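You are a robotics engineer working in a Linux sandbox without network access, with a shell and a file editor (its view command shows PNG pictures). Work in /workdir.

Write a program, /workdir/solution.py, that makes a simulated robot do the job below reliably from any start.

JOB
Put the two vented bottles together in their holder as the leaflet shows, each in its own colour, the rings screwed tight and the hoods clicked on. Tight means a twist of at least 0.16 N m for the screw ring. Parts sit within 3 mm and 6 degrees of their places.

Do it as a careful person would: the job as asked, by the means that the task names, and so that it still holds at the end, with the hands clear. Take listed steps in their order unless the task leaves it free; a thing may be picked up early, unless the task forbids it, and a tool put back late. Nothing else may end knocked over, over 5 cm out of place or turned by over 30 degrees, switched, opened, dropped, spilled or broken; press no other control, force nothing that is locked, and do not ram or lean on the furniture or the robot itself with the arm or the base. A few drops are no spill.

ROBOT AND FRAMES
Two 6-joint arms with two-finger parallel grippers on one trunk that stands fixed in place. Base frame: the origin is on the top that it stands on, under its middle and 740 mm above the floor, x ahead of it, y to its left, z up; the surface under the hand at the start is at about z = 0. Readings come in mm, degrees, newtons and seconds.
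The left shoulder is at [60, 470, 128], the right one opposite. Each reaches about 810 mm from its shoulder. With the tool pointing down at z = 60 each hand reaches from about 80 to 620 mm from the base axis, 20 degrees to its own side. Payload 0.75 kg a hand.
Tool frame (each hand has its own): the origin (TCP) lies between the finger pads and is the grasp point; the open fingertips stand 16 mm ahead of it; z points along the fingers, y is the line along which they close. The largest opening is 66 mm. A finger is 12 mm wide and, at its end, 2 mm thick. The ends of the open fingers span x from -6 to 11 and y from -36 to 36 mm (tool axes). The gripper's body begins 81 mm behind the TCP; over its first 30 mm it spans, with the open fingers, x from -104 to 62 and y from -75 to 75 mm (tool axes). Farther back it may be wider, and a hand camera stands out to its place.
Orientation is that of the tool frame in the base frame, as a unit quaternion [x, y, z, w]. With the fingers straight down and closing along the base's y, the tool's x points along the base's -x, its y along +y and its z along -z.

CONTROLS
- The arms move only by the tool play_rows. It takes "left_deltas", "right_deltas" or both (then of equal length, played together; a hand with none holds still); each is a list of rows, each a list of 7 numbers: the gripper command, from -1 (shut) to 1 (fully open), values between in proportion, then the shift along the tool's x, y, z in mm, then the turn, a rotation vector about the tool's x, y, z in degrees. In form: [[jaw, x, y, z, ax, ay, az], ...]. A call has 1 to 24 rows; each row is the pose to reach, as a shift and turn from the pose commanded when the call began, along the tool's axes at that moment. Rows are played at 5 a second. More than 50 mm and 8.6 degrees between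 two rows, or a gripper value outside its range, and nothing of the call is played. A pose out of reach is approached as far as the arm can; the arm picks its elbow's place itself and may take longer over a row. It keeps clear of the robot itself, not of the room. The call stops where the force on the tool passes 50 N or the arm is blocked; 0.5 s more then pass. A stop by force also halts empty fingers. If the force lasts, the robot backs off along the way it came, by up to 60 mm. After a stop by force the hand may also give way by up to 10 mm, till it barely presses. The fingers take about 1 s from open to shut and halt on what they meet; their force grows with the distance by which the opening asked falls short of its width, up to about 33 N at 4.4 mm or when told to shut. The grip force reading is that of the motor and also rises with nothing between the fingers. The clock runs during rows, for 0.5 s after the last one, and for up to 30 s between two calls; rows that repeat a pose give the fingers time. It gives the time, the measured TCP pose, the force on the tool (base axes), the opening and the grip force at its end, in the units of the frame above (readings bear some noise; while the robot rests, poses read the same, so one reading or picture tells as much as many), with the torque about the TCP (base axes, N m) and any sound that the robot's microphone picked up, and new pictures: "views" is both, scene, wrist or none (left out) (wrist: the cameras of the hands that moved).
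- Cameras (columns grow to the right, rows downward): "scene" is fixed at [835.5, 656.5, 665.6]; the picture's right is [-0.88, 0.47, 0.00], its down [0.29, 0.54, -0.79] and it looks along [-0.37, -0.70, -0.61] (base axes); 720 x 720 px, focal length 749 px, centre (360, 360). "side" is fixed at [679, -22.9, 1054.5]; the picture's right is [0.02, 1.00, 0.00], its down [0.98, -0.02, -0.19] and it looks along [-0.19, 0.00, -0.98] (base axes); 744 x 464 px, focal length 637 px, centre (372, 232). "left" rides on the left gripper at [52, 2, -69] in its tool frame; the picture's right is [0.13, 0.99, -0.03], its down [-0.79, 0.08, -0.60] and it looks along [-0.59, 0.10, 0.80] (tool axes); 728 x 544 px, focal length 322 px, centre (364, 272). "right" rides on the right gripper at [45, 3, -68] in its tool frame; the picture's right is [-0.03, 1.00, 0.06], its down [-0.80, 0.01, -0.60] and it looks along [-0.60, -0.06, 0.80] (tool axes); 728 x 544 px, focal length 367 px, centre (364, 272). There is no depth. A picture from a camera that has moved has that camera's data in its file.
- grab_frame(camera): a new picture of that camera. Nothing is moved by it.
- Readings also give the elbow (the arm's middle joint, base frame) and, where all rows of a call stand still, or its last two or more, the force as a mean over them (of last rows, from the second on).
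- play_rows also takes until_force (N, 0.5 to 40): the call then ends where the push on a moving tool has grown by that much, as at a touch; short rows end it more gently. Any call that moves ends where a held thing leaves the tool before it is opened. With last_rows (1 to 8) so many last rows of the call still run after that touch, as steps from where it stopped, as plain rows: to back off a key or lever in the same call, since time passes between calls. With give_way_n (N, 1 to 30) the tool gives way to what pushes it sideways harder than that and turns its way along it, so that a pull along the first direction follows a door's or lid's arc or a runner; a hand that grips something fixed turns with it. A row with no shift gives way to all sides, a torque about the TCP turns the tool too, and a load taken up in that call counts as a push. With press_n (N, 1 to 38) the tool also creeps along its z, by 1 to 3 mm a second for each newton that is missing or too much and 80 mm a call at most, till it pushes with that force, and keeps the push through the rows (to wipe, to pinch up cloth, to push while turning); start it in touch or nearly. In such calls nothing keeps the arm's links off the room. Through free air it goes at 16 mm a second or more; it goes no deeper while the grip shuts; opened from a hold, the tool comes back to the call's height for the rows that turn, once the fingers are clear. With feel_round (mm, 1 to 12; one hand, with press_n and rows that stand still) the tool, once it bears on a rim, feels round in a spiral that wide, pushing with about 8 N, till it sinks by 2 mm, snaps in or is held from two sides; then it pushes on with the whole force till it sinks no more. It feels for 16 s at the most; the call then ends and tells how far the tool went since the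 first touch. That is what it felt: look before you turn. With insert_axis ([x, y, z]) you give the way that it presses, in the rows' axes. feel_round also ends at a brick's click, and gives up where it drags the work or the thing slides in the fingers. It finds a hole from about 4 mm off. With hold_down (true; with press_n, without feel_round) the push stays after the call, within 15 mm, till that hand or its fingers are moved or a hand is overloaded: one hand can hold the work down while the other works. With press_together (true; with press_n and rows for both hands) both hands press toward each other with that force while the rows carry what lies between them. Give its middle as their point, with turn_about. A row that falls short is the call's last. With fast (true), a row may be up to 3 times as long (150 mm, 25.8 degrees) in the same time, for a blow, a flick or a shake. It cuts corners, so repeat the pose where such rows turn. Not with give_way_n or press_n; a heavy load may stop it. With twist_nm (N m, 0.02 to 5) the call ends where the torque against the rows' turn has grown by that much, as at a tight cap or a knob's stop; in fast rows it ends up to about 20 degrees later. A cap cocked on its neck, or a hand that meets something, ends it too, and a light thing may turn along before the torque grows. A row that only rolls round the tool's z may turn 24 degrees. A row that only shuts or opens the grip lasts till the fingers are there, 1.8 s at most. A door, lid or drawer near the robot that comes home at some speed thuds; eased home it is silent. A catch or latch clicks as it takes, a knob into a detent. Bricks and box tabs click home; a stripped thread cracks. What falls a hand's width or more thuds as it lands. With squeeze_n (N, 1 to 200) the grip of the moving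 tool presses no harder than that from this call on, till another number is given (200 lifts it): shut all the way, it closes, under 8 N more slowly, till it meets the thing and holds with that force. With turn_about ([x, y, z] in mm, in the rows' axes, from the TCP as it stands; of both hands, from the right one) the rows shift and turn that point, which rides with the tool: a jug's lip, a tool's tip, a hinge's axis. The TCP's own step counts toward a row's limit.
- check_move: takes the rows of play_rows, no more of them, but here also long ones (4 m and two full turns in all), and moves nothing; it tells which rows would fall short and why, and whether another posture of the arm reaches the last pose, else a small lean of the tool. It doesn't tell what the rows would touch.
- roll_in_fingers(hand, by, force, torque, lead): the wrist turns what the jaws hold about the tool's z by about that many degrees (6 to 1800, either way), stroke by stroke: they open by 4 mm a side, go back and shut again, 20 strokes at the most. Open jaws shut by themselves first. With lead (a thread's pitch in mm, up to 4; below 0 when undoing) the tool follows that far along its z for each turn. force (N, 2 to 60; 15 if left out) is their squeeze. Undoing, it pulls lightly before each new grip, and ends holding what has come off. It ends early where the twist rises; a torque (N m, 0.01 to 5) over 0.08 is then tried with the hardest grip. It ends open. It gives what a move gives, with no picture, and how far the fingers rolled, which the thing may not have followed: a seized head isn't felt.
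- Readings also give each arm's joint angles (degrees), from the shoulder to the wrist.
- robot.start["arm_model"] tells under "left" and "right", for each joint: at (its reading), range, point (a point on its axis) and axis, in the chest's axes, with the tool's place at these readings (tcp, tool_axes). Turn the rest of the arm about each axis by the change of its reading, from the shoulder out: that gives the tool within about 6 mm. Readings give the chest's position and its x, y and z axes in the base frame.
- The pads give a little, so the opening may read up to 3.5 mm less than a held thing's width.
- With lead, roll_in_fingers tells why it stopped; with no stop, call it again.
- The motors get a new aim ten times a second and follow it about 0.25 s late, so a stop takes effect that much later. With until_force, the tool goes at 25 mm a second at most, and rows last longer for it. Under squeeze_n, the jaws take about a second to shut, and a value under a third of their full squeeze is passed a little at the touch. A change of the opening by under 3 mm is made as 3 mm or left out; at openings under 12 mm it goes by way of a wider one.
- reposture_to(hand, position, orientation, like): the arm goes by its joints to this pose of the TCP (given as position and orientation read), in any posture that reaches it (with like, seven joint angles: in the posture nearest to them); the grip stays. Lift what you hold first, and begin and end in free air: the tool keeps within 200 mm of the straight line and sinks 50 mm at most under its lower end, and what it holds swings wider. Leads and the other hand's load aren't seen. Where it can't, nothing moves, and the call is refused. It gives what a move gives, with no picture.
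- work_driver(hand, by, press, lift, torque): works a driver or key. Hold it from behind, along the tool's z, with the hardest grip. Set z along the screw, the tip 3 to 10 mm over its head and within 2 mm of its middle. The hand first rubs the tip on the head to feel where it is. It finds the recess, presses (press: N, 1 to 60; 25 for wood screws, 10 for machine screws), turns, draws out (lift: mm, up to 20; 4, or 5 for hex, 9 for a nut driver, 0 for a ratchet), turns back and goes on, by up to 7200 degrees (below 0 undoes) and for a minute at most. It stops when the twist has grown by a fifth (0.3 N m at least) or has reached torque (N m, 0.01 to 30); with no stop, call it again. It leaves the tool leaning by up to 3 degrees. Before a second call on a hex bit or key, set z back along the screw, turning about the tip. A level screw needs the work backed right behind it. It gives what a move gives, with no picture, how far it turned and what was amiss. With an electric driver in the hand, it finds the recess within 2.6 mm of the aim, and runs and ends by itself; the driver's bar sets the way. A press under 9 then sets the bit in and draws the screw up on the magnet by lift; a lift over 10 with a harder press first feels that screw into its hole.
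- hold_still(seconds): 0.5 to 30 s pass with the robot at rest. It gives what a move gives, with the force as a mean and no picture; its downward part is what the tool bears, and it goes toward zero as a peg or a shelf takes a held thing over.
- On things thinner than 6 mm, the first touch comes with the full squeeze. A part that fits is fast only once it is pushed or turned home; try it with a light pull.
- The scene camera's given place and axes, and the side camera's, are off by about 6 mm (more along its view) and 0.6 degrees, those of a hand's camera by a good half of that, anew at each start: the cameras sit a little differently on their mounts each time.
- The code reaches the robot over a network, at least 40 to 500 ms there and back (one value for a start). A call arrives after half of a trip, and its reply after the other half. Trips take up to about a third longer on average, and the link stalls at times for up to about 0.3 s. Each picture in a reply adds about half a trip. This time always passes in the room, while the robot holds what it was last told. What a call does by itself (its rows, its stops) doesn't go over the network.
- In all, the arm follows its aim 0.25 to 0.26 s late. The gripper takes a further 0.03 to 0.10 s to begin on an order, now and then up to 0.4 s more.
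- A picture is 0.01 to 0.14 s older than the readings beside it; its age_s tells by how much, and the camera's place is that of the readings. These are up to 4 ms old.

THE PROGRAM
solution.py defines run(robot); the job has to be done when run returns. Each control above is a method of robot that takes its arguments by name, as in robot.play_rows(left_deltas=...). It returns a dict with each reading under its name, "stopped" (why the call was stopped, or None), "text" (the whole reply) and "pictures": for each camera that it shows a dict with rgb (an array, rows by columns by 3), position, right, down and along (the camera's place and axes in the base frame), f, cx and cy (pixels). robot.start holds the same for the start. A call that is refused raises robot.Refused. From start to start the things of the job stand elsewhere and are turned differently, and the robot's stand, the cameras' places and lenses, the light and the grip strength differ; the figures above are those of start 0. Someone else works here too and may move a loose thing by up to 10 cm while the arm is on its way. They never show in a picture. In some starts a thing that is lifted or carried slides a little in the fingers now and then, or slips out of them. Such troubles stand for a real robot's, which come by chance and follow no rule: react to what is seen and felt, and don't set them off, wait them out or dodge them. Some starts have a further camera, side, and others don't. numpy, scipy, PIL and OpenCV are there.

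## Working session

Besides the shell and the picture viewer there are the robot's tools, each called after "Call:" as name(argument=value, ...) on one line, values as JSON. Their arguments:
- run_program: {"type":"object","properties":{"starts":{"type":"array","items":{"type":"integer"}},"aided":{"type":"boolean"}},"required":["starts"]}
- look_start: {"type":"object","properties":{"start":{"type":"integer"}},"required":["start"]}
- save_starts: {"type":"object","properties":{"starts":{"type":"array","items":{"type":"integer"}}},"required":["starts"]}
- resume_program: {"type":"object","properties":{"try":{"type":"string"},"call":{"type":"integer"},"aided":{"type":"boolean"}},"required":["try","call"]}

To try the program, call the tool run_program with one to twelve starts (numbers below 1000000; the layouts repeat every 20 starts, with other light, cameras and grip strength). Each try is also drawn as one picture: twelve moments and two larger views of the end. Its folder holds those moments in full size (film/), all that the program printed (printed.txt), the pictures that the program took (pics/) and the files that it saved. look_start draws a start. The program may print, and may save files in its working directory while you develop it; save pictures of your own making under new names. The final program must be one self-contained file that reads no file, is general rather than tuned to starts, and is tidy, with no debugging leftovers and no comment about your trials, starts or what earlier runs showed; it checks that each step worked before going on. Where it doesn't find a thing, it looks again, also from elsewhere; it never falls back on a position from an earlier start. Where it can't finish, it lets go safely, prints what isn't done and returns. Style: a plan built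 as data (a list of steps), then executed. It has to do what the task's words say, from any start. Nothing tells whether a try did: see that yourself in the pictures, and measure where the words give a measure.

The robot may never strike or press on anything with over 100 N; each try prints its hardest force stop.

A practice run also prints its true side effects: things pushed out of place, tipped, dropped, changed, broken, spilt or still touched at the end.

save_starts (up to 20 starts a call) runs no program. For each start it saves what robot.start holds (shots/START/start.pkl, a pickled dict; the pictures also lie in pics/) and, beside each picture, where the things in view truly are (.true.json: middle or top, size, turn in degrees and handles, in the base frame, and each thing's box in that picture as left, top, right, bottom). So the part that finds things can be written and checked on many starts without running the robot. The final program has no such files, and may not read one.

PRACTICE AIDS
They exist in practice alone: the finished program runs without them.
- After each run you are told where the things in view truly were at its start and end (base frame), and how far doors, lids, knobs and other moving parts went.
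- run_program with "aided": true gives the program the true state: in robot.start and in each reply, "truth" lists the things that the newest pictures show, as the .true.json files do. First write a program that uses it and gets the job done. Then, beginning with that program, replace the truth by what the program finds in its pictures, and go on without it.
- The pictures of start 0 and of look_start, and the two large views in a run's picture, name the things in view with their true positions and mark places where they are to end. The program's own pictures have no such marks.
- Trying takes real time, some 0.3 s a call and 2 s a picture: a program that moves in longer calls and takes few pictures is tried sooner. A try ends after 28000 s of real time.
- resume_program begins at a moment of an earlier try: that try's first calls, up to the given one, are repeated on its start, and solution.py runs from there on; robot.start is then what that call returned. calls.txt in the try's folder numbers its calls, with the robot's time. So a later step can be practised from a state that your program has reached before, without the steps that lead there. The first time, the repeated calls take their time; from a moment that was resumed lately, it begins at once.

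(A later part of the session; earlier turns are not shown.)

```bash
cd /workdir && cat src/30_belief.py src/40_arm.py
```

```text
# ---------------------------------------------------------------- what is known

class Belief:
    """All unknown errors: their best values, and their mean and covariance before the newest look."""

    def __init__(self):
        self.value, self.mean, self.covariance = np.zeros(0), np.zeros(0), np.zeros((0, 0))

    def add(self, spread):
        block = np.arange(len(self.value), len(self.value) + len(spread))
        self.value, self.mean, self.covariance = (
            np.pad(array, (0, len(spread))) for array in (self.value, self.mean, self.covariance))
        self.forget(block, spread)
        return block

    def forget(self, block, spread):
        """Drops what pictures told about these unknowns, but keeps their values as a first guess."""
        self.mean[block] = self.covariance[block] = self.covariance[:, block] = 0
        self.loosen(block, spread)

    def restart(self, block, spread):
        self.value[block] = 0
        self.forget(block, spread)

    def loosen(self, block, spread):
        self.covariance[block, block] += np.square(spread)

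    def posterior(self, information):
        covariance = np.linalg.solve(np.eye(len(self.value)) + self.covariance @ information, self.covariance)
        return (covariance + covariance.T) / 2

    def improve(self, information, pull):
        self.value = self.mean + self.posterior(information) @ (pull + information @ (self.value - self.mean))

    def accept(self, information):
        self.mean, self.covariance = self.value.copy(), self.posterior(information)


@dataclass
class Evidence:
    """How much outline should show in some views, and how much was found; a whole one counts 1."""

    shown: float = 0.0
    found: float = 0.0

    def __add__(self, other):
        return Evidence(self.shown + other.shown, self.found + other.found)

    @property
    def support(self):
        return self.found / max(self.shown, 1e-6)

    @property
    def lacking(self):
        return self.shown > 0.45 and self.support < 0.25


class Thing:
    """A thing, at an uncertain pose on its parent: the table, the holder or an arm."""

    def __init__(self, world, shape, tint):
        self.world, self.shape, self.tint = world, shape, tint
        self.block = world.belief.add(np.zeros(6))
        self.parent = self.anchor = None
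        self.seen, self.covered, self.evidence = False, False, Evidence()

    def __str__(self):
        return self.shape.name if self.tint == "pale" else f"{self.tint} {self.shape.name}"

    def attach(self, parent, at, spread):
        self.parent, self.anchor, self.seen = parent, inv(parent.pose) @ at, True
        self.world.belief.restart(self.block, spread)

    @property
    def known(self):
        return self.seen and (self.parent.known if isinstance(self.parent, Thing) else True)

    @property
    def scale(self):
        return self.world.scale if self.shape.scales else 1.0

    @property
    def local(self):
        middle = shift(self.shape.middle)
        return nudged(self.anchor @ middle, self.world.belief.value[self.block]) @ inv(middle)

    @property
    def pose(self):
        return self.parent.pose @ self.local

    @property
    def middle(self):
        return apply(self.pose, self.shape.middle * self.scale)

    def points(self, at):
        return apply(at, self.shape.points * self.scale)

    def shake(self, strength=1.0):
        """Allows for it having shifted a little on what it stands on."""
        if isinstance(self.parent, Thing):
            self.parent.shake(strength)
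            self.world.belief.loosen(self.block, (0.4, 0.4, 0.1, 0.4, 0.4, 0))
        else:
            self.world.belief.loosen(self.block, np.multiply(strength, (1.5, 1.5, 0, 0, 0, 1)))

    def twists(self):
        """How each unknown moves it."""
        twists = self.parent.twists()
        twists[:, self.block] = nudge_twists(self.parent.pose, apply(self.pose, self.shape.middle))
        return twists

    def distance(self, points, cutoff=70.0):
        """How far points lie from it; all that is farther than the cutoff counts as that far."""
        local = apply(inv(self.pose), points) / self.scale
        near = np.square(local - self.shape.middle).sum(-1) < (self.shape.extent + cutoff) ** 2
        distance = np.full(near.shape, cutoff)
        if near.any():
            distance[near] = np.min([piece.distance(local[near]) for piece in self.shape.pieces], 0) * self.scale
        return distance


class Table:
    """The level top on which everything stands."""

    SPREAD = (7.0,)

    def __init__(self, belief):
        self.belief, self.block = belief, belief.add(self.SPREAD)

    @property
    def height(self):
        return self.belief.value[self.block[0]]

    @property
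    def pose(self):
        return shift(Z * self.height)

    def twists(self):
        twists = np.zeros((6, len(self.belief.value)))
        twists[2, self.block] = 1
        return twists


# ---------------------------------------------------------------- arms

DOWN = spin(Y, 180)
ROLL = np.eye(6)[5]


def pointing(position, toward, lean=0.0, roll=0.0):
    """A tool pose with the fingers leaning from straight down toward a heading."""
    return shift(position) @ spin(Z, toward) @ spin(Y, -lean) @ DOWN @ spin(Z, roll)


def smooth(path):
    """Whether no joint leaps between the postures of a path."""
    return abs(np.diff(path, axis=0)).max() < 25


def camera_pose(picture):
    return squared_up([picture["right"], picture["down"], picture["along"]], picture["position"])


class Arm:
    """One arm. It speaks of true poses, and makes up for its joints' offsets, sag and friction."""

    # Spread of the lasting errors: joint offsets, the pose of the foot, the pose of the camera.
    SPREAD = (1.2, 1, 1, 3, 2.5, 3, 4, 4, 4, 0.3, 0.3, 0.3, 4, 4, 4, 0.3, 0.3, 0.3)
    WOBBLE = (0.03, 0.05, 0.06, 0.1, 0.1, 0.1)  # what the joint offsets change by with posture
    SLOP = np.array([0.06, 0.2, 0.3, 0.1, 0.15, 0.2])  # how far off its goal a moved joint comes to rest
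    STIFFNESS = np.radians([43, 265, 227, 78, 37, 10.4])  # N m for each degree

    def __init__(self, robot, side, belief):
        self.robot, self.side, self.belief = robot, side, belief
        self.sign = 1 if side == "left" else -1
        self.chain = Chain(robot.start["arm_model"][side], np.array(robot.start["chest position"]))
        self.low = np.maximum(self.chain.low + 4, [-150, -150, 13, -170, 10, -180])
        self.high = np.minimum(self.chain.high - 4, [150, 25, 155, 170, 125, 180])
        self.block = belief.add(self.SPREAD)
        self.wobbles = itertools.cycle([belief.add(self.WOBBLE) for _ in range(10)])
        self.wobble = next(self.wobbles)
        self.trim, self.white = np.zeros((2, 6)), np.ones(3, np.float32)
        self.opening, self.grasped, self.held, self.heard = OPEN, 0, None, ""
        self.note(robot.start)
        self.mount = inv(self.chain.tool(self.angles)) @ camera_pose(robot.start["pictures"][side])
        self.aim, self.aim_known = self.angles - self.band(self.angles).mean(0), False

    def note(self, reply):
        self.reply = reply
        self.heard += str(reply.get("heard", ""))
        read = pose(Rotation.from_quat(self.reading("orientation")).as_matrix(), self.reading("position"))
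        told, solved = self.chain.from_reading(self.reading("joint angles")), self.chain.solve(read)
        self.angles = solved if abs(solved - told).max() < 1.5 else told

    def reading(self, name):
        return self.reply[f"{self.side}_{name}"]

    def photograph(self):
        picture = self.robot.grab_frame(camera=self.side)["pictures"][self.side]
        self.angles = self.chain.solve(camera_pose(picture) @ inv(self.mount))
        self.wobble = next(self.wobbles)
        self.belief.restart(self.wobble, self.WOBBLE)
        return picture

    @property
    def offsets(self):
        return self.belief.value[self.block[:6]] + self.belief.value[self.wobble]

    @property
    def foot(self):
        shoulder = shift(self.chain.shoulder)
        return nudged(shoulder, self.belief.value[self.block[6:12]]) @ inv(shoulder)

    def tool_at(self, angles):
        return self.foot @ self.chain.tool(angles + self.offsets)

    @property
    def pose(self):
        return self.tool_at(self.angles)

    @property
    def camera(self):
        return self.pose @ nudged(self.mount, self.belief.value[self.block[12:]])

    def twists(self):
        """How each unknown moves the tool."""
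        twists, foot = np.zeros((6, len(self.belief.value))), self.foot
        axes, pivots = self.chain.joints(self.angles + self.offsets)
        twists[:, self.block[:6]] = twists[:, self.wobble] = hinges(axes @ foot[:3, :3].T, apply(foot, pivots))
        twists[:, self.block[6:12]] = nudge_twists(np.eye(4), apply(foot, self.chain.shoulder))
        return twists

    def camera_twists(self):
        twists = self.twists()
        twists[:, self.block[12:]] = nudge_twists(self.pose, self.camera[:3, 3])
        return twists

    def angles_for(self, tool):
        return self.chain.solve(inv(self.foot) @ tool) - self.offsets

    def nearest(self, tool):
        """The posture that comes nearest to a tool pose."""
        return np.clip(self.angles_for(tool), self.chain.low + 5, self.chain.high - 5)

    def rise(self, angles, height):
        """A path straight up from a posture, as nearly as the arm can."""
        return np.r_[[angles], self.nearest(shift(Z * height * eased(height / 30)) @ self.tool_at(angles))]

    def body(self, angles, opening):
        """Centres and radii of balls that cover the fingers, the hand and the links."""
        cuts = np.array([TIP, 11, 5, -2, -10, -20, -30, -42, -50, -58, -70, -81])
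        fingers = np.reshape([finger_cuts(opening, sign, cuts) for sign in (-1, 1)], (-1, 3))
        frames = [self.foot @ frame for frame in self.chain.frames(angles + self.offsets)]
        link = np.outer(np.arange(0, -240, -30), X)
        centres = [apply(frames[5] @ Chain.TOOL, np.r_[fingers, PALM[:, :3]]),
                   apply(frames[2], link - X * 30), apply(frames[1], link)]
        return np.concatenate(centres, -2), np.r_[np.zeros(len(fingers)), PALM[:, 3], np.full(2 * len(link), 36)]

    def band(self, angles):
        """Where the joints come to rest against their aim, after rising (row 0) or falling (row 1)."""
        upper, fore = np.cos(np.radians([angles[1], angles[1] + angles[2]]))
        load = upper + fore
        return self.trim + [[-0.3, 0.54 * load - 0.4, 0.3 * fore, -0.2, -0.1, -0.2],
                            [0.3, 1.3 * load - 0.15, 1.15 * fore, 0.2, 0.3, 0.2]]

    def jump(self, angles):
        """Lets the robot find its own way to a posture, which also tells what the motors aim at."""
        aim = angles - self.band(angles).mean(0)
        target = self.chain.tool(aim)
        self.note(self.robot.reposture_to(
            hand=self.side, position=target[:3, 3].tolist(), like=self.chain.to_reading(aim),
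            orientation=Rotation.from_matrix(target[:3, :3]).as_quat().tolist()))
        self.aim, self.aim_known = aim, True
        self.check()

    def play(self, aims, **options):
        """Plays one row for each set of joint aims."""
        for chunk in np.array_split(aims, -(-len(aims) // 24)):
            steps = inv(self.chain.tool(self.aim)) @ self.chain.tool(chunk)
            rows = np.c_[np.full(len(chunk), 2 * self.opening / OPEN - 1), steps[:, :3, 3], rotvec(steps)]
            self.note(self.robot.play_rows(**{f"{self.side}_deltas": rows.tolist()}, **options))
            self.aim = chunk[-1]
            self.check()

    def check(self):
        if self.reply["stopped"] or "out of reach" in self.reply["text"]:
            self.aim, self.aim_known = self.angles - self.band(self.angles).mean(0), False
            raise Trouble(f"the {self.side} arm stopped: {self.reply['stopped'] or 'out of reach'}")

    def follow(self, path, free=True):
        """Brings the joints along a path, aiming past each posture by what friction holds back.

        In free air, what is left over at the end teaches how much that is.
        """
        start = reached = self.angles
        way, aims = np.zeros(6, int), []
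        for angles in path:
            moving = abs(angles - reached) > self.SLOP / 3
            way = np.where(moving, angles < reached, way)
            reached, band = np.where(moving, angles, reached), self.band(angles)
            aims.append(reached - np.where(reached != start, band[way, range(6)], band.mean(0)))
        self.play(aims + aims[-1:])
        if free:
            strayed = (reached == start) & (abs(self.angles - start) > 0.25)
            way = np.where(strayed, self.angles < start, way)
            miss = np.clip(self.angles - self.aim - band[way, range(6)], -0.6, 0.6) * (strayed | (reached != start))
            self.trim = np.clip(self.trim + miss * np.where(way == [[0], [1]], 0.4, 0.15), -1.5, 1.5)

    def route(self, start, goal):
        """A path that eases from one posture to another, at a pace that rows allow."""
        tools = self.chain.tool(np.linspace(start, goal, 21))
        steps = inv(tools[:-1]) @ tools[1:]
        rows = 20 * max(norm(steps[:, :3, 3], axis=1).max() / 32, norm(rotvec(steps), axis=1).max() / 6.5)
        return start + (goal - start) * eased(rows)

    def move(self, target, pace=20.0, free=True):
        """Goes straight to a pose, by at most so many mm a row."""
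        way = gap(self.pose, target)
        path = self.nearest(nudged(self.pose, way * eased(max(norm(way[:3]) / pace, norm(way[3:]) / 5))))
        if norm(gap(self.tool_at(path[-1]), target)) > 3 or not smooth([self.angles, *path]):
            raise Trouble(f"the {self.side} arm does not reach")
        self.follow(path, free)

    def inch(self, target, point, free=True):
        """Goes a short way toward a pose, by only those joints that get a point there most surely.

        Tells whether moving was worth it at all.
        """
        weights, choices = (1, 1, 0.4, 0.5, 0.5, 0.2), grid(*[(0, 1)] * 6)
        axes, pivots = self.chain.joints(self.angles)
        levers = apply(self.chain.tool(self.angles), point) - pivots
        effects = np.c_[np.radians(np.cross(axes, levers)), axes] * weights
        miss = gap(self.pose @ shift(point), target @ shift(point))
        steps = (miss * weights) @ np.linalg.pinv(effects * choices[..., None])
        cost = (np.square(steps @ effects - miss * weights).sum(1) + 0.03 * np.square(steps).sum(1)
                + choices @ np.square(self.SLOP * norm(effects, axis=1)) + 0.25 * choices.any(1))
        if cost.argmin():
            self.follow(self.angles + steps[cost.argmin()] * eased(norm(miss) / 6), free)
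        return cost.argmin() > 0

    def settle(self, target, point):
        """Corrects the pose in free air until the readings agree with a target."""
        for _ in range(4):
            if not self.inch(target, point):
                break

    def push(self, at, force):
        """Pushes down with a force, held up over a pose by what the tool bears on."""
        angles = self.angles_for(shift(Z * (self.pose[2, 3] - at[2, 3])) @ at)
        axes, pivots = self.chain.joints(angles)
        torques = (np.cross(self.chain.tool(angles)[:3, 3] - pivots, -Z * force) * axes).sum(1) / 1000
        aim = np.where(ROLL, self.angles, angles + torques / self.STIFFNESS) - self.band(angles).mean(0)
        self.play([*np.linspace(self.aim, aim, 5)[1:], aim])

    def relax(self):
        """Stops pushing against anything."""
        low, high = self.angles - self.band(self.angles)[::-1]
        if abs(self.aim - np.clip(self.aim, low, high)).max() > 0.5:
            self.play(self.route(self.aim, (low + high) / 2))

    def roll(self, degrees):
        """Turns the last joint alone. Tells the torque against turning onward that is read afterwards."""
        self.play(np.linspace(self.aim, self.aim + ROLL * degrees, int(abs(degrees) / 18) + 2)[1:])
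        return -self.chain.tool(self.angles)[:3, 2] @ self.reading("ft_torque")

    def open(self, opening=OPEN):
        if opening != self.opening:
            self.opening = opening
            self.play([self.aim])

    def shut(self, squeeze):
        self.opening = 0
        self.play([self.aim], squeeze_n=squeeze)
        self.grasped = self.reading("width")
        return self.grasped

    def lost_hold(self):
        self.play([self.aim] * 3)
        return self.reading("width") < 0.6 * self.grasped
```

```bash
cd /workdir && cat src/50_view.py
```

```text
# ---------------------------------------------------------------- pictures

# For each colour: its hue, the half-width of its hues, and its least saturation.
HUES = {"blue": (222, 18, 0.4), "latex": (40, 16, 0.22), "teal": (172, 22, 0.3), "orange": (20, 14, 0.42)}
SIGHT = 520.0  # how far from a camera things are sought and judged
WAYS = apply(spin(Z, np.arange(0, 360, 22.5)), X)[:, :2].astype(np.float32)


def sample(image, pixels):
    """The image's values at pixels (..., 2), interpolated."""
    rows = pixels.reshape(-1, pixels.shape[-2], 2).astype(np.float32)
    values = cv2.remap(image, rows, None, cv2.INTER_LINEAR, borderMode=cv2.BORDER_REPLICATE)
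    return values.reshape(pixels.shape[:-1] + image.shape[2:])


@dataclass
class Outline:
    """Points where a tint should end in a picture, with the outward direction in that picture."""

    tint: str
    points: np.ndarray
    normals: np.ndarray

    def only(self, keep):
        return Outline(self.tint, self.points[keep], self.normals[keep])


class Silhouette:
    """The polygon that a convex solid fills in a picture."""

    def __init__(self, view, owner, points, tint, backdrop=False):
        self.view, self.owner, self.tint, self.backdrop = view, owner, tint, backdrop
        self.distance = norm(points.mean(0) - view.camera[:3, 3])
        pixels, _ = view.project(points)
        order = cv2.convexHull(pixels.astype(np.float32), returnPoints=False)[:, 0]
        order = np.r_[order, order[0]]
        self.corners, self.pixels = points[order], pixels[order]
        self.normals = unit(np.diff(self.pixels, axis=0)[:, ::-1] * (1, -1))
        self.offsets = (self.normals * self.pixels[:-1]).sum(1)
        self.low, self.high = self.pixels.min(0) - 4, self.pixels.max(0) + 4

    def covers(self, pixels, margin):
        return (pixels @ self.normals.T - self.offsets).max(1) < margin

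    def outline(self):
        lengths = norm(np.diff(self.corners if self.backdrop else self.pixels, axis=0), axis=1)
        ends = np.r_[0, np.cumsum(lengths)]
        along = np.arange(0.01, ends[-1], max(4, ends[-1] / (200 if self.backdrop else 80)))
        side = np.searchsorted(ends, along) - 1
        part = ((along - ends[side]) / lengths[side])[:, None]
        return Outline(self.tint, self.corners[side] * (1 - part) + self.corners[side + 1] * part,
                       self.normals[side])


class View:
    """A picture from a hand's camera, with the state of both arms when it was taken."""

    def __init__(self, arm, other):
        picture = arm.photograph()
        self.arm, self.other = copy.copy(arm), copy.copy(other)
        self.raw, self.focal = picture["rgb"], picture["f"]
        self.centre = np.array([picture["cx"], picture["cy"]]) - 0.5
        self.size = np.array(self.raw.shape[1::-1])
        self.develop()
        self.aim()

    def develop(self):
        """Balances the picture's white, and works out how well each pixel has each tint.

        Glare bleaches the colours and turns the warm ones yellow.
        """
        self.rgb = cv2.GaussianBlur(self.raw.astype(np.float32), (0, 0), 0.6) / self.arm.white
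        hue, saturation, value = cv2.split(cv2.cvtColor(self.rgb / 255, cv2.COLOR_RGB2HSV))
        lit, warmth = ramp(value, 0.08, 0.16), (self.rgb[..., 0] - self.rgb[..., 2]) / (255 * value + 10)
        glare, bleach = (ramp(self.rgb[..., channel] * self.arm.white[channel], 228, 244) for channel in (0, 1))
        tints = {name: lit * ramp(abs((hue - centre - 10 * glare + 180) % 360 - 180) - 10 * glare, width + 10, width)
                 * ramp(saturation, least - 0.12, least) for name, (centre, width, least) in HUES.items()}
        tints["latex"] = np.maximum(tints["latex"], glare * bleach * ramp(warmth, -0.1, 0.04))
        tints["pale"] = tints["clear"] = lit * ramp(warmth + 0.06 * bleach, 0.24, 0.14) * ramp(saturation, 0.5, 0.38)
        tints["dark"] = ramp(value, 0.45, 0.3)
        self.tints = {name: (255 * match).astype(np.uint8) for name, match in tints.items()}
        self.fringes = {}

    def aim(self):
        self.camera = self.arm.camera

    def project(self, points):
        local = (points - self.camera[:3, 3]) @ self.camera[:3, :3]
        depth = np.maximum(local[..., 2:], 3)
        return local[..., :2] / depth * self.focal + self.centre, depth[..., 0]

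    def shows(self, pixels, free):
        column, row = np.moveaxis(np.clip(pixels, 0, self.size - 1).astype(int), -1, 0)
        return free[row, column]

    def tinted(self, pixels, tint):
        return sample(self.tints[tint], pixels) / 255

    def fringe(self, tint, slack):
        """For each outward direction and each cell of slack pixels, how well a tint ends near there."""
        if (tint, slack) not in self.fringes:
            across, down = (cv2.Sobel(self.rgb, -1, *order, scale=0.25) for order in ((1, 0), (0, 1)))
            xx, xy, yy = (np.einsum("ijk,ijk->ij", a, b) for a, b in ((across, across), (across, down), (down, down)))
            layers, match, cell = [], self.tints[tint] / np.float32(255), np.ones((slack + 1, slack + 1), np.uint8)
            for x, y in WAYS:
                along = np.maximum(x * x * xx + 2 * x * y * xy + y * y * yy, 0)
                edge = ramp(np.sqrt(along) - np.sqrt(abs(xx + yy - along)), 3, 14)
                step = np.rint([2.2 * y, 2.2 * x]).astype(int)
                edge *= np.roll(match, step, (0, 1)) * (1 - 0.5 * np.roll(match, -2 * step, (0, 1)))
                layers.append(cv2.GaussianBlur(cv2.dilate(edge, cell)[::slack, ::slack], (3, 3), 0.7))
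            if sum(fringe.size for fringe in self.fringes.values()) > 1e6:
                self.fringes.clear()
            self.fringes[tint, slack] = (255 * np.array(layers)).astype(np.uint8)
        return self.fringes[tint, slack]

    def busy(self, points, radius, tint, slack, free):
        """Whether a tint ends anywhere within a radius of each point."""
        edges = cv2.blur(self.fringe(tint, slack).max(0) * free[::slack, ::slack], (9, 9)) > 38
        apart = cv2.distanceTransform((~edges).astype(np.uint8), cv2.DIST_L2, 3).clip(0, 1e4) * slack
        pixels, depth = self.project(points)
        nearest = np.clip(pixels, 0, self.size - 1)
        off = (sample(apart, nearest / slack) + norm(pixels - nearest, axis=1)) * depth / self.focal
        return (off < radius) & (depth > 20) & (norm(points - self.camera[:3, 3], axis=1) < SIGHT + radius / 2)

    def match(self, outline, points, slack, free):
        """How well an outline fits at each of many sets of points, and how much of it shows there."""
        pixels, _ = self.project(points)
        column, row = np.moveaxis(np.clip(pixels, 0, self.size - slack).round().astype(int), -1, 0)
        way = np.rint(bearing(outline.normals) / 22.5).astype(int) % 16
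        shown = free[row, column]
        fringe = self.fringe(outline.tint, slack)[way, (row + slack // 2) // slack, (column + slack // 2) // slack]
        return (fringe * shown).mean(-1) / 255, shown.mean(-1)

    def silhouettes(self, thing, at):
        solids = [(piece, apply(at, piece.points * thing.scale)) for piece in thing.shape.pieces]
        pixels, depth = self.project(np.concatenate([points for _, points in solids]))
        ahead = pixels[depth > 15]
        if len(ahead) < 0.7 * len(pixels) or (ahead.max(0) < 0).any() or (ahead.min(0) > self.size).any():
            return []
        return [Silhouette(self, thing, self.cropped(points), piece.tint or thing.tint, piece.backdrop)
                for piece, points in solids]

    def cropped(self, points):
        """The corners of that part of a convex solid which lies ahead of the camera."""
        depth = (points - self.camera[:3, 3]) @ self.camera[:3, 2] - 40
        ahead, behind = np.flatnonzero(depth > 0), np.flatnonzero(depth <= 0)
        if not len(behind) or not len(ahead):
            return points
        a, b = grid(ahead[::6], behind[::6]).astype(int).T
        return np.r_[points[ahead], points[a] + (points[b] - points[a]) * (depth[a] / (depth[a] - depth[b]))[:, None]]

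    def free(self, silhouettes=()):
        """The pixels, away from the frame, that show neither the robot nor one of these silhouettes."""
        mask = np.pad(np.ones(self.size[::-1] - 14, np.uint8), 7)
        fingers = [Silhouette(self, None, cuts[i:i + 2].reshape(-1, 3), "dark") for sign in (-1, 1)
                   for cuts in [apply(self.arm.pose, finger_cuts(self.arm.reading("width"), sign, FINGER[:, 0]))]
                   for i in range(2)]
        for silhouette in [*fingers, *silhouettes]:
            polygon = np.clip(silhouette.pixels, -20000, 20000).astype(np.int32)
            cv2.fillPoly(mask, [polygon], 0)
            cv2.polylines(mask, [polygon], True, 0, 9 if silhouette in fingers else 3)
        centres, radii = self.other.body(self.other.angles, self.other.reading("width"))
        for pixel, depth, radius in zip(*self.project(centres), radii):
            if depth > 60:
                cv2.circle(mask, pixel.astype(int).tolist(), int(max(radius, 4) * self.focal / depth), 0, -1)
        return mask > 0

    def outlines(self, thing, at, silhouettes):
        """For each tint, the outline of a thing that the silhouettes leave in sight, and its share."""
        own = [silhouette for silhouette in silhouettes if silhouette.owner is thing]
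        lines = [(silhouette, silhouette.outline()) for silhouette in own]
        lines += [(None, self.border(border, thing, at)) for border in thing.shape.borders if own]
        kept = {}
        for source, line in lines:
            if not len(line.points):
                continue
            pixels, _ = self.project(line.points)
            inner, hidden = np.zeros((2, len(pixels)), bool)
            low, high, base = pixels.min(0), pixels.max(0), source or own[0]
            for other in silhouettes:
                if other is source or (other.low > high).any() or (other.high < low).any():
                    continue
                if other.owner is thing:
                    if source and other.backdrop <= source.backdrop:
                        inner |= other.covers(pixels, 1)
                elif not other.backdrop and (base.backdrop or other.distance < base.distance
                                             or line.tint in (other.tint, "clear")):
                    hidden |= other.covers(pixels, 3)
            kept.setdefault(line.tint, []).append((line.points[~inner], line.normals[~inner], hidden[~inner]))
        merged = {tint: [np.concatenate(arrays) for arrays in zip(*parts)] for tint, parts in kept.items()}
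        return {tint: (Outline(tint, points, normals).only(~hidden), len(points))
                for tint, (points, normals, hidden) in merged.items()}

    def filling(self, thing):
        """How well points inside a thing's solid pieces have its tint."""
        points = [(s.outline().points + 1.5 * s.corners.mean(0)) / 2.5
                  for s, piece in zip(self.silhouettes(thing, thing.pose), thing.shape.pieces)
                  if s.tint == thing.tint and (piece.backdrop or not piece.bore)]
        if not points:
            return []
        pixels = self.project(np.concatenate(points))[0]
        return self.tinted(pixels, thing.tint)[self.shows(pixels, self.free())]

    def border(self, border, thing, at):
        points = apply(at, border.points * thing.scale)
        pixels, _ = self.project(points)
        normals = unit((np.roll(pixels, 1, 0) - np.roll(pixels, -1, 0))[:, ::-1] * (1, -1))
        inside, _ = self.project(points + border.toward @ at[:3, :3].T)
        normals *= np.sign((normals * (pixels - inside)).sum(1, keepdims=True))
        facing = (unit(self.camera[:3, 3] - points) * (border.outward @ at[:3, :3].T)).sum(1) > 0.15
        return Outline(border.tint or thing.tint, points, normals).only(facing)

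    def fingertips(self):
        """The ends and the far edges of the pads."""
        points, normals, tool = [], [], self.arm.pose
        for sign in (-1, 1):
            near, far, back = ([x, sign * self.arm.reading("width") / 2, z]
                               for z, x in (FINGER[0, [0, 2]], FINGER[0, :2], FINGER[1, :2]))
            for edge, third in ((np.linspace(near, far, 16)[2:-2], back), (np.linspace(far, back, 24)[1:-6], near)):
                pixels, _ = self.project(apply(tool, np.array([edge[0], edge[-1], third])))
                normal = unit((pixels[1] - pixels[0])[::-1] * (1, -1))
                points.append(apply(tool, edge))
                normals.append(np.tile(normal * np.sign(normal @ (pixels[0] - pixels[2])), (len(edge), 1)))
        return Outline("dark", np.concatenate(points), np.concatenate(normals))

    def measure(self, outline, reach):
        """How far outward of each outline point its tint truly ends, and how distinctly."""
        pixels, _ = self.project(outline.points)
        steps = np.arange(-reach - 4, reach + 4.1, 0.5)
        probes = pixels[:, None] + outline.normals[:, None] * steps[:, None]
        aside = outline.normals[:, None, ::-1] * (1, -1)
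        colours = (sample(self.rgb, probes + aside * 0.7) + sample(self.rgb, probes - aside * 0.7)) / 2
        match, slope = self.tinted(probes, outline.tint), np.zeros(probes.shape[:2])
        slope[:, 2:-2] = norm(colours[:, 4:] - colours[:, :-4], axis=2)
        i, rows = np.arange(8, len(steps) - 8), np.arange(len(pixels))
        inside, outside = (match[:, i - 3] + match[:, i - 5]) / 2, (match[:, i + 5] + match[:, i + 8]) / 2
        peak = (slope[:, i] >= slope[:, i - 1]) & (slope[:, i] >= slope[:, i + 1])
        merit = peak * np.sqrt(slope[:, i]) * inside * (1 - 0.7 * outside) * np.exp(-0.5 * (steps[i] / reach) ** 2)
        best = merit.argmax(1)
        before, top, after = (slope[rows, i[best] + k] for k in (-1, 0, 1))
        fine = np.clip(0.25 * (before - after) / np.minimum(before - 2 * top + after, -1e-6), -0.5, 0.5)
        edge = probes[rows, i[best], None]
        skew = norm(sample(self.rgb, edge + aside) - sample(self.rgb, edge - aside), axis=2)[:, 0] / (top + 1)
        contrast = norm(colours[rows, i[best] - 4] - colours[rows, i[best] + 4], axis=1)
        quality = (peak * inside * (1 - outside * (0.7 if outline.tint == "pale" else 0.1)))[rows, best]
        return steps[i[best]] + fine, quality * ramp(contrast, 8, 20) * ramp(skew, 0.7, 0.35)

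    def wrenches(self, outline):
        """How many pixels outward each outline point goes for each entry of a twist."""
        pixels, depth = self.project(outline.points)
        local = np.c_[outline.normals * self.focal, -(outline.normals * (pixels - self.centre)).sum(1)]
        gain = local / depth[:, None] @ self.camera[:3, :3].T
        return np.c_[gain, np.cross(outline.points, gain)]
```

```bash
cd /workdir && cat src/60_world.py src/70_planner.py
```

```text
# ---------------------------------------------------------------- finding and following things

COLOURS = ("teal", "orange")
HELD = (1.5, 0.5, 1.5, 0.7, 1, 0.7)  # the spread of a part's pose between the pads
WIDE, NARROW = (20, 14, 9, 6, 4, 3), (5, 4, 3, 3)  # how many pixels off each round of a fit looks for edges


class World:
    """The arms and the things, as far as the pictures have told about them."""

    SCALE_SPREAD = (0.04,)

    def __init__(self, robot):
        self.belief = Belief()
        self.left, self.right = self.arms = [Arm(robot, side, self.belief) for side in ("left", "right")]
        self.table, self.scale_block = Table(self.belief), self.belief.add(self.SCALE_SPREAD)
        self.holder, self.leaflet = Thing(self, HOLDER, "pale"), Thing(self, LEAFLET, "pale")
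        self.trays = [Thing(self, TRAY, "pale") for _ in COLOURS]
        self.parts = [Thing(self, shape, tint or colour) for colour in COLOURS for shape, tint
                      in ((BOTTLE, None), (VENT, "blue"), (TEAT, "latex"), (RING, None), (HOOD, None))]
        self.things = [*self.trays, self.holder, self.leaflet, *self.parts]
        self.random = np.random.default_rng(0)

    @property
    def scale(self):
        return 0.98 + self.belief.value[self.scale_block[0]]

    @property
    def in_sight(self):
        return [thing for thing in self.things if thing.known and not thing.covered]

    def other(self, arm):
        return self.right if arm.side == "left" else self.left

    def floor(self, points):
        """The height above the table of what lies under points: a tray, its rim or the holder's plate."""
        heights = np.zeros(len(points))
        for thing in (*self.trays, self.holder):
            if thing.parent:
                local = apply(inv(thing.pose), points)[:, :2] / self.scale
                radius = norm(np.maximum(abs(local) - thing.shape.pieces[0].stretch, 0), axis=1)
                heights += (np.where(radius < 3, PLATE, 0) if thing is self.holder
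                            else np.select([radius < 10, radius < 15], [TRAY_FLOOR, TRAY_RIM]))
        return heights * self.scale

    def astride(self, part):
        """The direction into the tray on whose rim a part is wedged upright; zero if it isn't."""
        foot = part.points(part.pose)[:len(CIRCLE)]
        inside, outside = (foot[np.isclose(self.floor(foot), height * self.scale)] for height in (TRAY_FLOOR, 0))
        if min(len(inside), len(outside)) < 4 or foot[:, 2].mean() > self.table.height + TRAY_RIM - 3:
            return np.zeros(3)
        return unit((inside.mean(0) - outside.mean(0)) * (1, 1, 0))

    def lay(self, thing, at):
        """Notes that a thing rests on the table near a pose: upright, if it is on level ground."""
        middle = shift(thing.shape.middle * thing.scale)
        level = levelled(at @ middle) @ inv(middle)
        floor = self.floor(thing.points(level)[:len(CIRCLE)]) * thing.shape.round
        level[2, 3] = self.table.height + floor[0]
        if not thing.shape.round:
            thing.attach(self.table, level, (30, 30, 0.1, 0.03, 0.03, 10))
        elif tilt(at) < 12 and np.ptp(floor) < 0.5 and abs(level[2, 3] - at[2, 3]) < 7:
            thing.attach(self.table, level, (30, 30, 0.5, 0.3, 0.3, 0.3))
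        else:
            thing.attach(self.table, at, (30, 30, 5, 8, 8, 8))

    def fit(self, views, things, reaches, fingers=False):
        """Moves the unknowns until the outlines of things lie on the edges in the views.

        A hand's view of its own load counts only where that load is fitted by itself.
        """
        for reach in reaches:
            rows, evidence = [np.zeros((0, len(self.belief.value) + 1))], dict.fromkeys(things, Evidence())
            for view in views:
                view.aim()
                poses = {thing: thing.pose for thing in self.in_sight}
                silhouettes = [s for thing, at in poses.items() for s in view.silhouettes(thing, at)]
                free, camera = view.free(), view.arm.camera_twists()
                if fingers:
                    rows.append(self.equations(view, view.fingertips(), view.arm.twists() - camera, reach)[0])
                for thing in things:
                    for outline, count in view.outlines(thing, poses[thing], silhouettes).values():
                        outline = outline.only(view.shows(view.project(outline.points)[0], free))
                        if len(outline.points) < 8:
                            continue
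                        origin = poses[thing][:3, 3] if thing.shape.scales else None
                        equations, support = self.equations(view, outline, thing.twists() - camera, reach, origin)
                        if thing is not view.arm.held or len(things) == 1:
                            rows.append(equations)
                        if outline.tint == thing.tint and norm(outline.points - view.camera[:3, 3], axis=1).mean() < SIGHT:
                            shown = len(outline.points) / count
                            evidence[thing] += Evidence(shown, shown * support)
            rows = np.concatenate(rows)
            information = rows[:, :-1].T @ rows[:, :-1]
            self.belief.improve(information, rows[:, :-1].T @ rows[:, -1])
        for view in views:
            view.aim()
        return information, evidence

    def equations(self, view, outline, twists, reach, origin=None):
        """Weighted rows (slopes, then miss) for an outline, and the share of it that has an edge."""
        wrenches = view.wrenches(outline)
        doubt = np.sqrt(((wrenches @ (twists @ self.belief.covariance @ twists.T)) * wrenches).sum(1).max())
        reach = int(min(reach, 4 + 3 * doubt))
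        miss, quality = view.measure(outline, reach)
        noise = np.hypot(max(0.7, reach / 4), 0.4 * norm(wrenches[:, :3], axis=1))
        support = np.mean(quality * ramp(abs(miss) / noise, 2.2, 1.2))
        weight = quality / (1 + (miss / noise / 1.5) ** 2) ** 2 * ramp(support, 0.1, 0.4)
        weight *= {"clear": 0.15, "pale": 0.5}.get(outline.tint, 1.0)
        slopes = wrenches @ twists
        if origin is not None:
            slopes[:, self.scale_block[0]] = (wrenches[:, :3] * (outline.points - origin)).sum(1) / self.scale
        return np.c_[slopes, miss] * (np.sqrt(weight) / noise)[:, None], support

    def sight_in(self, views):
        """Tries out places of one hand's camera until the fingers are where its views show them."""
        shifts, merit = grid(*[np.arange(-12, 13)] * 3), 0
        for view in views:
            outline = view.fingertips()
            pixels, _ = view.project(outline.points - (shifts @ view.arm.pose[:3, :3].T)[:, None])
            inside, outside = (view.tinted(pixels + off * outline.normals, "dark") for off in (-4, 4))
            merit += (inside - outside).sum(1)
        self.belief.value[views[0].arm.block[12:15]] += shifts[np.argmax(merit)]
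        self.belief.accept(self.fit(views, [], NARROW, fingers=True)[0])

    def register(self, views):
        """Tries out values of the unknowns until the known things are roughly where the views show them."""
        self.belief.value, lines = self.belief.mean.copy(), []
        for view in views:
            view.aim()
            silhouettes = [s for thing in self.in_sight for s in view.silhouettes(thing, thing.pose)]
            free, camera = view.free(), view.arm.camera_twists()
            lines += [(view, free, outline.only(slice(None, None, 3)), thing.twists() - camera)
                      for thing in self.in_sight for outline, _ in view.outlines(thing, thing.pose, silhouettes).values()
                      if outline.tint == thing.tint and len(outline.points) > 8]
        best = np.zeros(len(self.belief.value))
        for spread in (1.3, 0.7, 0.35, 0.15) if lines else ():
            trials = self.random.multivariate_normal(best, self.belief.covariance * spread ** 2, 1500, check_valid="ignore")
            merit = 0
            for view, free, outline, twists in lines:
                moves = trials @ twists.T
                found, shown = view.match(outline, apply(pose(rot(np.degrees(moves[:, 3:])), moves[:, :3]), outline.points), 6, free)
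                merit += (found - 0.2 * shown) * len(outline.points)
            best = trials[np.argsort(-merit)[:3]].mean(0)
        self.belief.value += best

    def balance(self, views):
        """Learns each camera's white from the holder and the leaflet."""
        whites = {arm.side: [np.ones((1, 3))] for arm in self.arms}
        for view in views:
            white = [s for thing in (self.holder, self.leaflet) if thing.seen for s in view.silhouettes(thing, thing.pose)]
            usable = ~view.free(white) & view.free() & (view.tints["pale"] > 128) & (view.raw.max(2) < 250)
            whites[view.arm.side].append(view.raw[usable] + 1.0)
        for arm in self.arms:
            arm.white[:] = np.median(unit(np.concatenate(whites[arm.side])), 0) * 3 ** 0.5
        for view in views:
            view.develop()

    def match(self, sights, thing, at, offsets, slack, doubt):
        """How well a thing's outline fits some (view, free pixels) at each offset from a pose."""
        tally = np.zeros((2, len(offsets)))
        for view, free in sights:
            outline, count = view.outlines(thing, at, view.silhouettes(thing, at)).get(thing.tint, (None, 0))
            if count > 8:
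                outline = outline.only(slice(None, None, max(1, count // 40)))
                tally += view.match(outline, outline.points + offsets[:, None], slack, free)
        return tally[0] / (tally[1] + doubt)

    def resting(self, views, thing, rests):
        """For each patch of the table and each attitude, how well a thing fits there at best, and where."""
        shape = thing.shape
        slack, step = (2, 3.0) if shape.round else (6, 8.0)
        offsets = grid(*[np.arange(-10, 10) * step] * 2, [0])
        cells = grid(np.arange(90, 800, 20 * step), np.arange(-800, 801, 20 * step), [self.table.height])
        cells[:, 2] += self.floor(cells).clip(0, TRAY_FLOOR) * shape.round
        sights = [(view, view.free([s for other in self.in_sight for s in view.silhouettes(other, other.pose)
                                    if not s.backdrop or other is self.leaflet or not shape.round])) for view in views]
        worth = [view.busy(cells + shape.middle, shape.extent + 14 * step, thing.tint, slack, free)
                 for view, free in sights]
        for (cell, *worthy), attitude in itertools.product(zip(cells, *worth), shape.attitudes(rests, thing.scale)):
            if any(worthy):
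                at = shift(cell) @ attitude
                merit = self.match(itertools.compress(sights, worthy), thing, at, offsets, slack, len(views) ** 0.5 / 4)
                yield merit.max(), shift(offsets[merit.argmax()]) @ at

    def leaning(self, views, thing):
        """For each lean, how well a part fits at best near where it last was, and where."""
        offsets = grid(np.arange(-18, 19, 3), np.arange(-18, 19, 3), np.arange(-6, 19, 3))
        sights, middle = [(view, view.free()) for view in views], shift(thing.shape.middle * thing.scale)
        for lean in grid([0], [0], [0], *[np.arange(-42, 43, 14)] * 2, [0]):
            at = nudged(thing.pose @ middle, lean) @ inv(middle)
            merit = self.match(sights, thing, at, offsets, 2, len(views) ** 0.5 / 4)
            yield merit.max(), shift(offsets[merit.argmax()]) @ at

    def candidates(self, views, thing, toppled):
        """A few distinct poses at which a thing's outline fits the views best."""
        found, kept = list(self.resting(views, thing, thing.shape.rests if toppled else (0,))), []
        if toppled and thing.parent and thing.shape.round:
            found += self.leaning(views, thing)
        for merit, at in sorted(found, key=lambda entry: -entry[0]):
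            if merit < 0.15 or len(kept) == 4:
                break
            if all(norm(thing.points(at) - thing.points(rival), axis=1).mean() > 15 for rival in kept):
                kept.append(at)
        return kept + [thing.pose] if thing.parent else kept

    def trial(self, views, thing, at):
        """Fits a thing near a pose. Tells how well, and where from the first camera, but notes nothing."""
        saved, state, shape = copy.deepcopy(vars(self.belief)), dict(vars(thing)), thing.shape
        lean = 0.1 if not shape.round else 3 if tilt(at) < 1 else 8
        thing.attach(self.table, at, (15, 15, 3 if shape.round else 0.1, lean, lean, 10))
        evidence = self.fit(views, [thing], NARROW if shape.round else WIDE[1:])[1][thing]
        filling = np.concatenate([[1], *(view.filling(thing) for view in views)]).mean()
        merit = evidence.support * ramp(evidence.shown / len(views) ** 0.5, 0.2, 0.55) * ramp(filling, 0.2, 0.7)
        seen_as = inv(views[0].arm.camera) @ thing.pose
        vars(self.belief).update(saved)
        vars(thing).update(state)
        for view in views:
            view.aim()
        return merit, seen_as

    def search(self, views, things, least, toppled=False):
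        """Looks for those of these things that are lost; also for toppled ones, if asked."""
        finds, kinds = [], {(thing.tint, thing.shape.name): thing for thing in things if not thing.seen}
        for kind, thing in sorted(kinds.items()):
            finds += [(*self.trial(views, thing, at), kind) for at in self.candidates(views, thing, toppled)]
        for merit, seen_as, kind in sorted(finds, key=lambda entry: -entry[0]):
            at = views[0].camera @ seen_as
            lost = [thing for thing in things
                    if not thing.seen and (thing.tint, thing.shape.name) == kind and self.possible(thing, at)]
            if merit > least and lost:
                self.lay(lost[0], at)
                self.belief.accept(self.fit(views, lost[:1], NARROW if lost[0].shape.round else WIDE)[0])

    def possible(self, thing, at):
        """Whether a pose is not taken by something else; a tray also has to stand before its arm."""
        middle = apply(at, thing.shape.middle * thing.scale)
        if thing in self.trays and norm(middle[:2] - (480, 310 * self.arms[self.trays.index(thing)].sign)) > 210:
            return False
        return all(norm((other.middle - middle)[:2]) > (25 if thing.shape.round else 120) for other in self.in_sight
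                   if other.shape.round == thing.shape.round and (other.parent is self.table or other.shape is thing.shape))

    def follow_load(self, arm, views):
        """Notes how a held part has slid or tipped between the pads, which squash it a little."""
        part, tool, sights = arm.held, arm.pose, [(view, view.free()) for view in views]
        slides = grid(np.arange(-12, 13), [0], np.arange(-12, 13)) @ tool[:3, :3].T
        turns = grid(np.arange(-32, 33, 4), np.arange(-16, 17, 4)) @ [Y, np.cross(Y, part.local[:3, 2])]
        turned = pose(rot(turns), PINCH) @ shift(-PINCH) @ part.local
        squashed = np.diag([1, 0.92 if part.shape is TEAT else 0.97, 1, 1]) @ turned
        merit = [sum(self.match([sight], part, at, slides, 4, 0.1) for sight in sights) for at in tool @ squashed]
        doubt = np.add.outer(0.07 * np.sqrt(norm(turns, axis=1)), 0.035 * np.sqrt(norm(slides, axis=1)))
        turn, slide = np.unravel_index(np.argmax(merit - doubt * len(views) ** 0.5), doubt.shape)
        if doubt[turn, slide]:
            part.attach(arm, shift(slides[slide]) @ tool @ turned[turn], HELD)

    def look(self, *arms):
        """Takes a picture with each arm, and brings the model up to date. Returns the views."""
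        views = [View(arm, self.other(arm)) for arm in arms]
        for arm in arms:
            if arm.held:
                self.follow_load(arm, views)
        self.update(views, WIDE)
        return views

    def update(self, views, reaches, fingers=False):
        """Fits the known things to views. Loose ones that should show there but do not are lost."""
        information, evidence = self.fit(views, self.in_sight, reaches, fingers)
        if reaches is WIDE and sum(evidence.values(), Evidence()).support < 0.5:
            self.register(views)
            information, evidence = self.fit(views, self.in_sight, reaches)
        self.belief.accept(information)
        for thing in self.things:
            thing.evidence = evidence.get(thing, Evidence())
            if thing.evidence.lacking and thing.parent is self.table:
                thing.seen = False

    def calibrate(self, views):
        """Learns the arms' errors from how the trays and the holder show in the first views."""
        for arm in self.arms:
            self.sight_in([view for view in views if view.arm.side == arm.side])
        waiting = list(views)
        for least, view in itertools.product((0.72, 0.58), views):
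            if view in waiting:
                self.register([view])
                information, evidence = self.fit([view], self.in_sight, WIDE)
                evidence = sum(evidence.values(), Evidence())
                if evidence.shown > 0.5 and evidence.support > 0.55:
                    self.belief.accept(information)
                    waiting.remove(view)
                else:
                    self.belief.value = self.belief.mean.copy()
            view.aim()
            self.search([view], [self.trays[view.arm.side == "right"]], least)
            self.search([view], [self.holder], 0.88)
        self.adjust(views)
        for thing in self.in_sight:
            thing.seen = thing.evidence.support > 0.55
        self.search(views, [self.holder], 0.7)
        self.search(views, [*self.trays, self.leaflet], 0.45)
        self.balance(views)

    def adjust(self, views):
        """Fits everything anew to all these views together."""
        for view in views:
            self.belief.forget(view.arm.wobble, Arm.WOBBLE)
        for arm in self.arms:
            self.belief.forget(arm.block, Arm.SPREAD)
        self.belief.forget(self.table.block, Table.SPREAD)
        self.belief.forget(self.scale_block, self.SCALE_SPREAD)
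        for thing in self.in_sight:
            self.lay(thing, thing.pose)
        self.update(views, (8, *NARROW), fingers=True)

    def discover(self, views):
        """Finds the parts in the first views."""
        self.search(views, self.parts, 0.62)
        self.search(views, self.parts, 0.55, toppled=True)
        self.adjust(views)

    def read_leaflet(self, views):
        """The colours of the left and the right bottle in the leaflet's picture from above, if it shows."""
        panel = grid(np.arange(108, 208), np.arange(-150, -50), [0])
        points = apply(self.leaflet.pose @ LEAFLET_FACE, panel)
        votes = np.zeros((len(COLOURS), len(panel)))
        for view in views:
            pixels, depth = view.project(points)
            shown = view.shows(pixels, view.free()) & (depth > 50)
            votes += [(view.tinted(pixels, colour) > 0.6) * shown for colour in COLOURS]
        if votes.sum(1).min() > 50:
            return [COLOURS[i] for i in np.argsort(-votes @ points[:, 1] / votes.sum(1))]


# ---------------------------------------------------------------- moving about

STANDOFF = 65.0  # how far back along the fingers an approach begins
# Where the left hand looks round from: x, y, z, heading, lean and roll. The right one mirrors them.
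LOOKOUTS = ((350, 310, 290, 0, -10, 0), (400, 290, 260, 0, 0, 40), (440, 200, 260, 0, 0, 85),
            (520, 170, 250, -33, 25, 102), (600, 300, 250, -17, 35, 148), (500, 400, 220, 90, 15, 205),
            (400, 330, 250, 0, 0, 85))


def lookout(arm, index):
    x, y, z, toward, lean, roll = LOOKOUTS[index]
    return arm.chain.solve(pointing((x, y * arm.sign, z), toward * arm.sign, lean, roll * arm.sign))


def approach(tools, grip):
    """The tool poses and openings on the way to a grip."""
    return [(tools @ shift(-Z * back), grip.opening) for back in (0, STANDOFF / 2, STANDOFF)]


def cheapest(costs, what):
    if not np.isfinite(np.min(costs)):
        raise Trouble(f"no posture to {what}")
    return np.unravel_index(np.argmin(costs), np.shape(costs))


class Planner:
    """Chooses postures and ways that keep the arms clear of everything that is known."""

    DRIFT = (0.03, 0.03, 0.04, 0.08, 0.08, 0.08, 0.3, 0.3, 0.3)  # what a journey adds to an arm's errors

    def __init__(self, world):
        self.world = world

    def clearances(self, arm, angles, opening, ignore=()):
        """For each obstacle and each posture, how near the arm and its load come."""
        world, other = self.world, self.world.other(arm)
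        centres, radii = arm.body(angles, opening)
        if arm.held and arm.held not in ignore:
            load = arm.held.points(arm.tool_at(angles) @ arm.held.local)[:, ::5]
            centres, radii = np.concatenate([centres, load], 1), np.pad(radii, (0, load.shape[1]))
        ground = np.where(radii > 0, 1, 3)  # the fingers may come nearer to what things stand on
        rooms = [(centres[..., 2] - world.table.height - radii) * ground]
        rooms += [(thing.distance(centres) - radii) * (ground if thing.shape in (TRAY, HOLDER) else 1)
                  for thing in world.things if thing.known and thing not in (arm.held, *ignore)]
        if other not in ignore:
            balls, sizes = other.body(other.angles, OPEN)
            apart, nearest = cKDTree(balls).query(centres)
            rooms.append(apart - sizes[nearest] - radii - 15)
        return np.min(rooms, -1)

    def awkwardness(self, arm, stops, ignore=()):
        """How awkward it is to pass some (tool poses, opening) in turn; infinite where it can't be done."""
        angles = np.array([arm.angles_for(tools) for tools, _ in stops])
        play = np.minimum(angles - arm.low, arm.high - angles).min(0)
        able = (play.min(-1) > 0.1) & (np.ptp(angles, axis=0).max(-1) < 50)
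        cost = np.full(able.shape, np.inf)
        if able.any():
            angles = angles[:, able]
            room = np.min([self.clearances(arm, a, stop[1], ignore) for a, stop in zip(angles, stops)], 0)
            cost[able] = (np.where(room > 2, 150 / room.clip(2, 30) - 5, np.inf).sum(0)
                          + (100 / play[able] + 100 * ramp(play[able], 10, 4)).sum(1)
                          + 0.3 * (180 - tilt(stops[0][0][able])) + 0.02 * abs(angles[0, :, 3::2]).sum(1))
        return cost

    def handling(self, arm, tools, grip, lift, ignore):
        """How awkward it is to take or leave something at these tool poses."""
        held = [(shift(Z * height) @ tools, grip.width * self.world.scale) for height in (0, lift)]
        return self.awkwardness(arm, approach(tools, grip) + held, ignore)

    def sliding(self, arm, grasps, grip, goal):
        """How awkward it is to slide the holder to a pose, with the tool at these poses on it."""
        world = self.world
        ignore, load = [*world.arms, world.holder], [part for part in world.parts if part.parent is not world.table]
        return (self.awkwardness(arm, approach(world.holder.pose @ grasps, grip), ignore)
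                + self.awkwardness(arm, approach(goal @ grasps, grip), ignore + load))

    def travel(self, arm, goal):
        """Goes to a posture: straight up as little as it takes, across by the joints and straight down."""
        ways = []
        for heights in sorted(itertools.product((0, 50, 110, 180), repeat=2), key=sum):
            up, down = (arm.rise(angles, height) for angles, height in zip((arm.angles, goal), heights))
            path = np.r_[up, arm.route(up[-1], down[-1]), down[-2::-1]]
            room = self.clearances(arm, path, arm.reading("width")).min(0)
            gone = np.r_[0, np.cumsum(norm(np.diff(arm.tool_at(path)[:, :3, 3], axis=0), axis=1))]
            need = np.minimum(room[0] + 0.15 * (gone - 30).clip(0), room[-1] + 0.15 * (gone[-1] - gone - 30).clip(0))
            if room.min() > min(room[0], room[-1], 6) - 2 and smooth(path):
                ways.append(((np.minimum(need, 25) - room).max(), path[1:]))
                if ways[-1][0] < 2:
                    break
        if not ways:
            raise Trouble(f"no clear way for the {arm.side} arm")
        arm.follow(min(ways, key=lambda way: way[0])[1])
        self.world.belief.loosen(arm.block[:9], self.DRIFT)

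    def park(self, arm):
        """Takes an arm to where it is out of the way and sees the holder."""
        if abs(arm.angles - lookout(arm, -1)).max() > 3:
            self.travel(arm, lookout(arm, -1))
        if not arm.aim_known:
            arm.jump(lookout(arm, -1))

    def circle(self, arm, point, rolls=(-110, 0, 110)):
        """Looks down at a point from several sides. Returns the views."""
        self.park(self.world.other(arm))
        aside, lean, roll = grid((-40, 0, 40), (0, 15, 30, 45, 60), np.arange(-160, 161, 20)).T
        tools = pointing(point, bearing(point - arm.chain.shoulder) + aside, lean, roll + aside) @ shift((30, 0, -230))
        cost, views = self.awkwardness(arm, [(tools, OPEN)]), []
        for wanted in rolls if np.isfinite(cost.min()) else ():
            self.travel(arm, arm.angles_for(tools[np.argmin(cost + 0.3 * abs(roll - wanted))]))
            views += self.world.look(arm)
        return views
```

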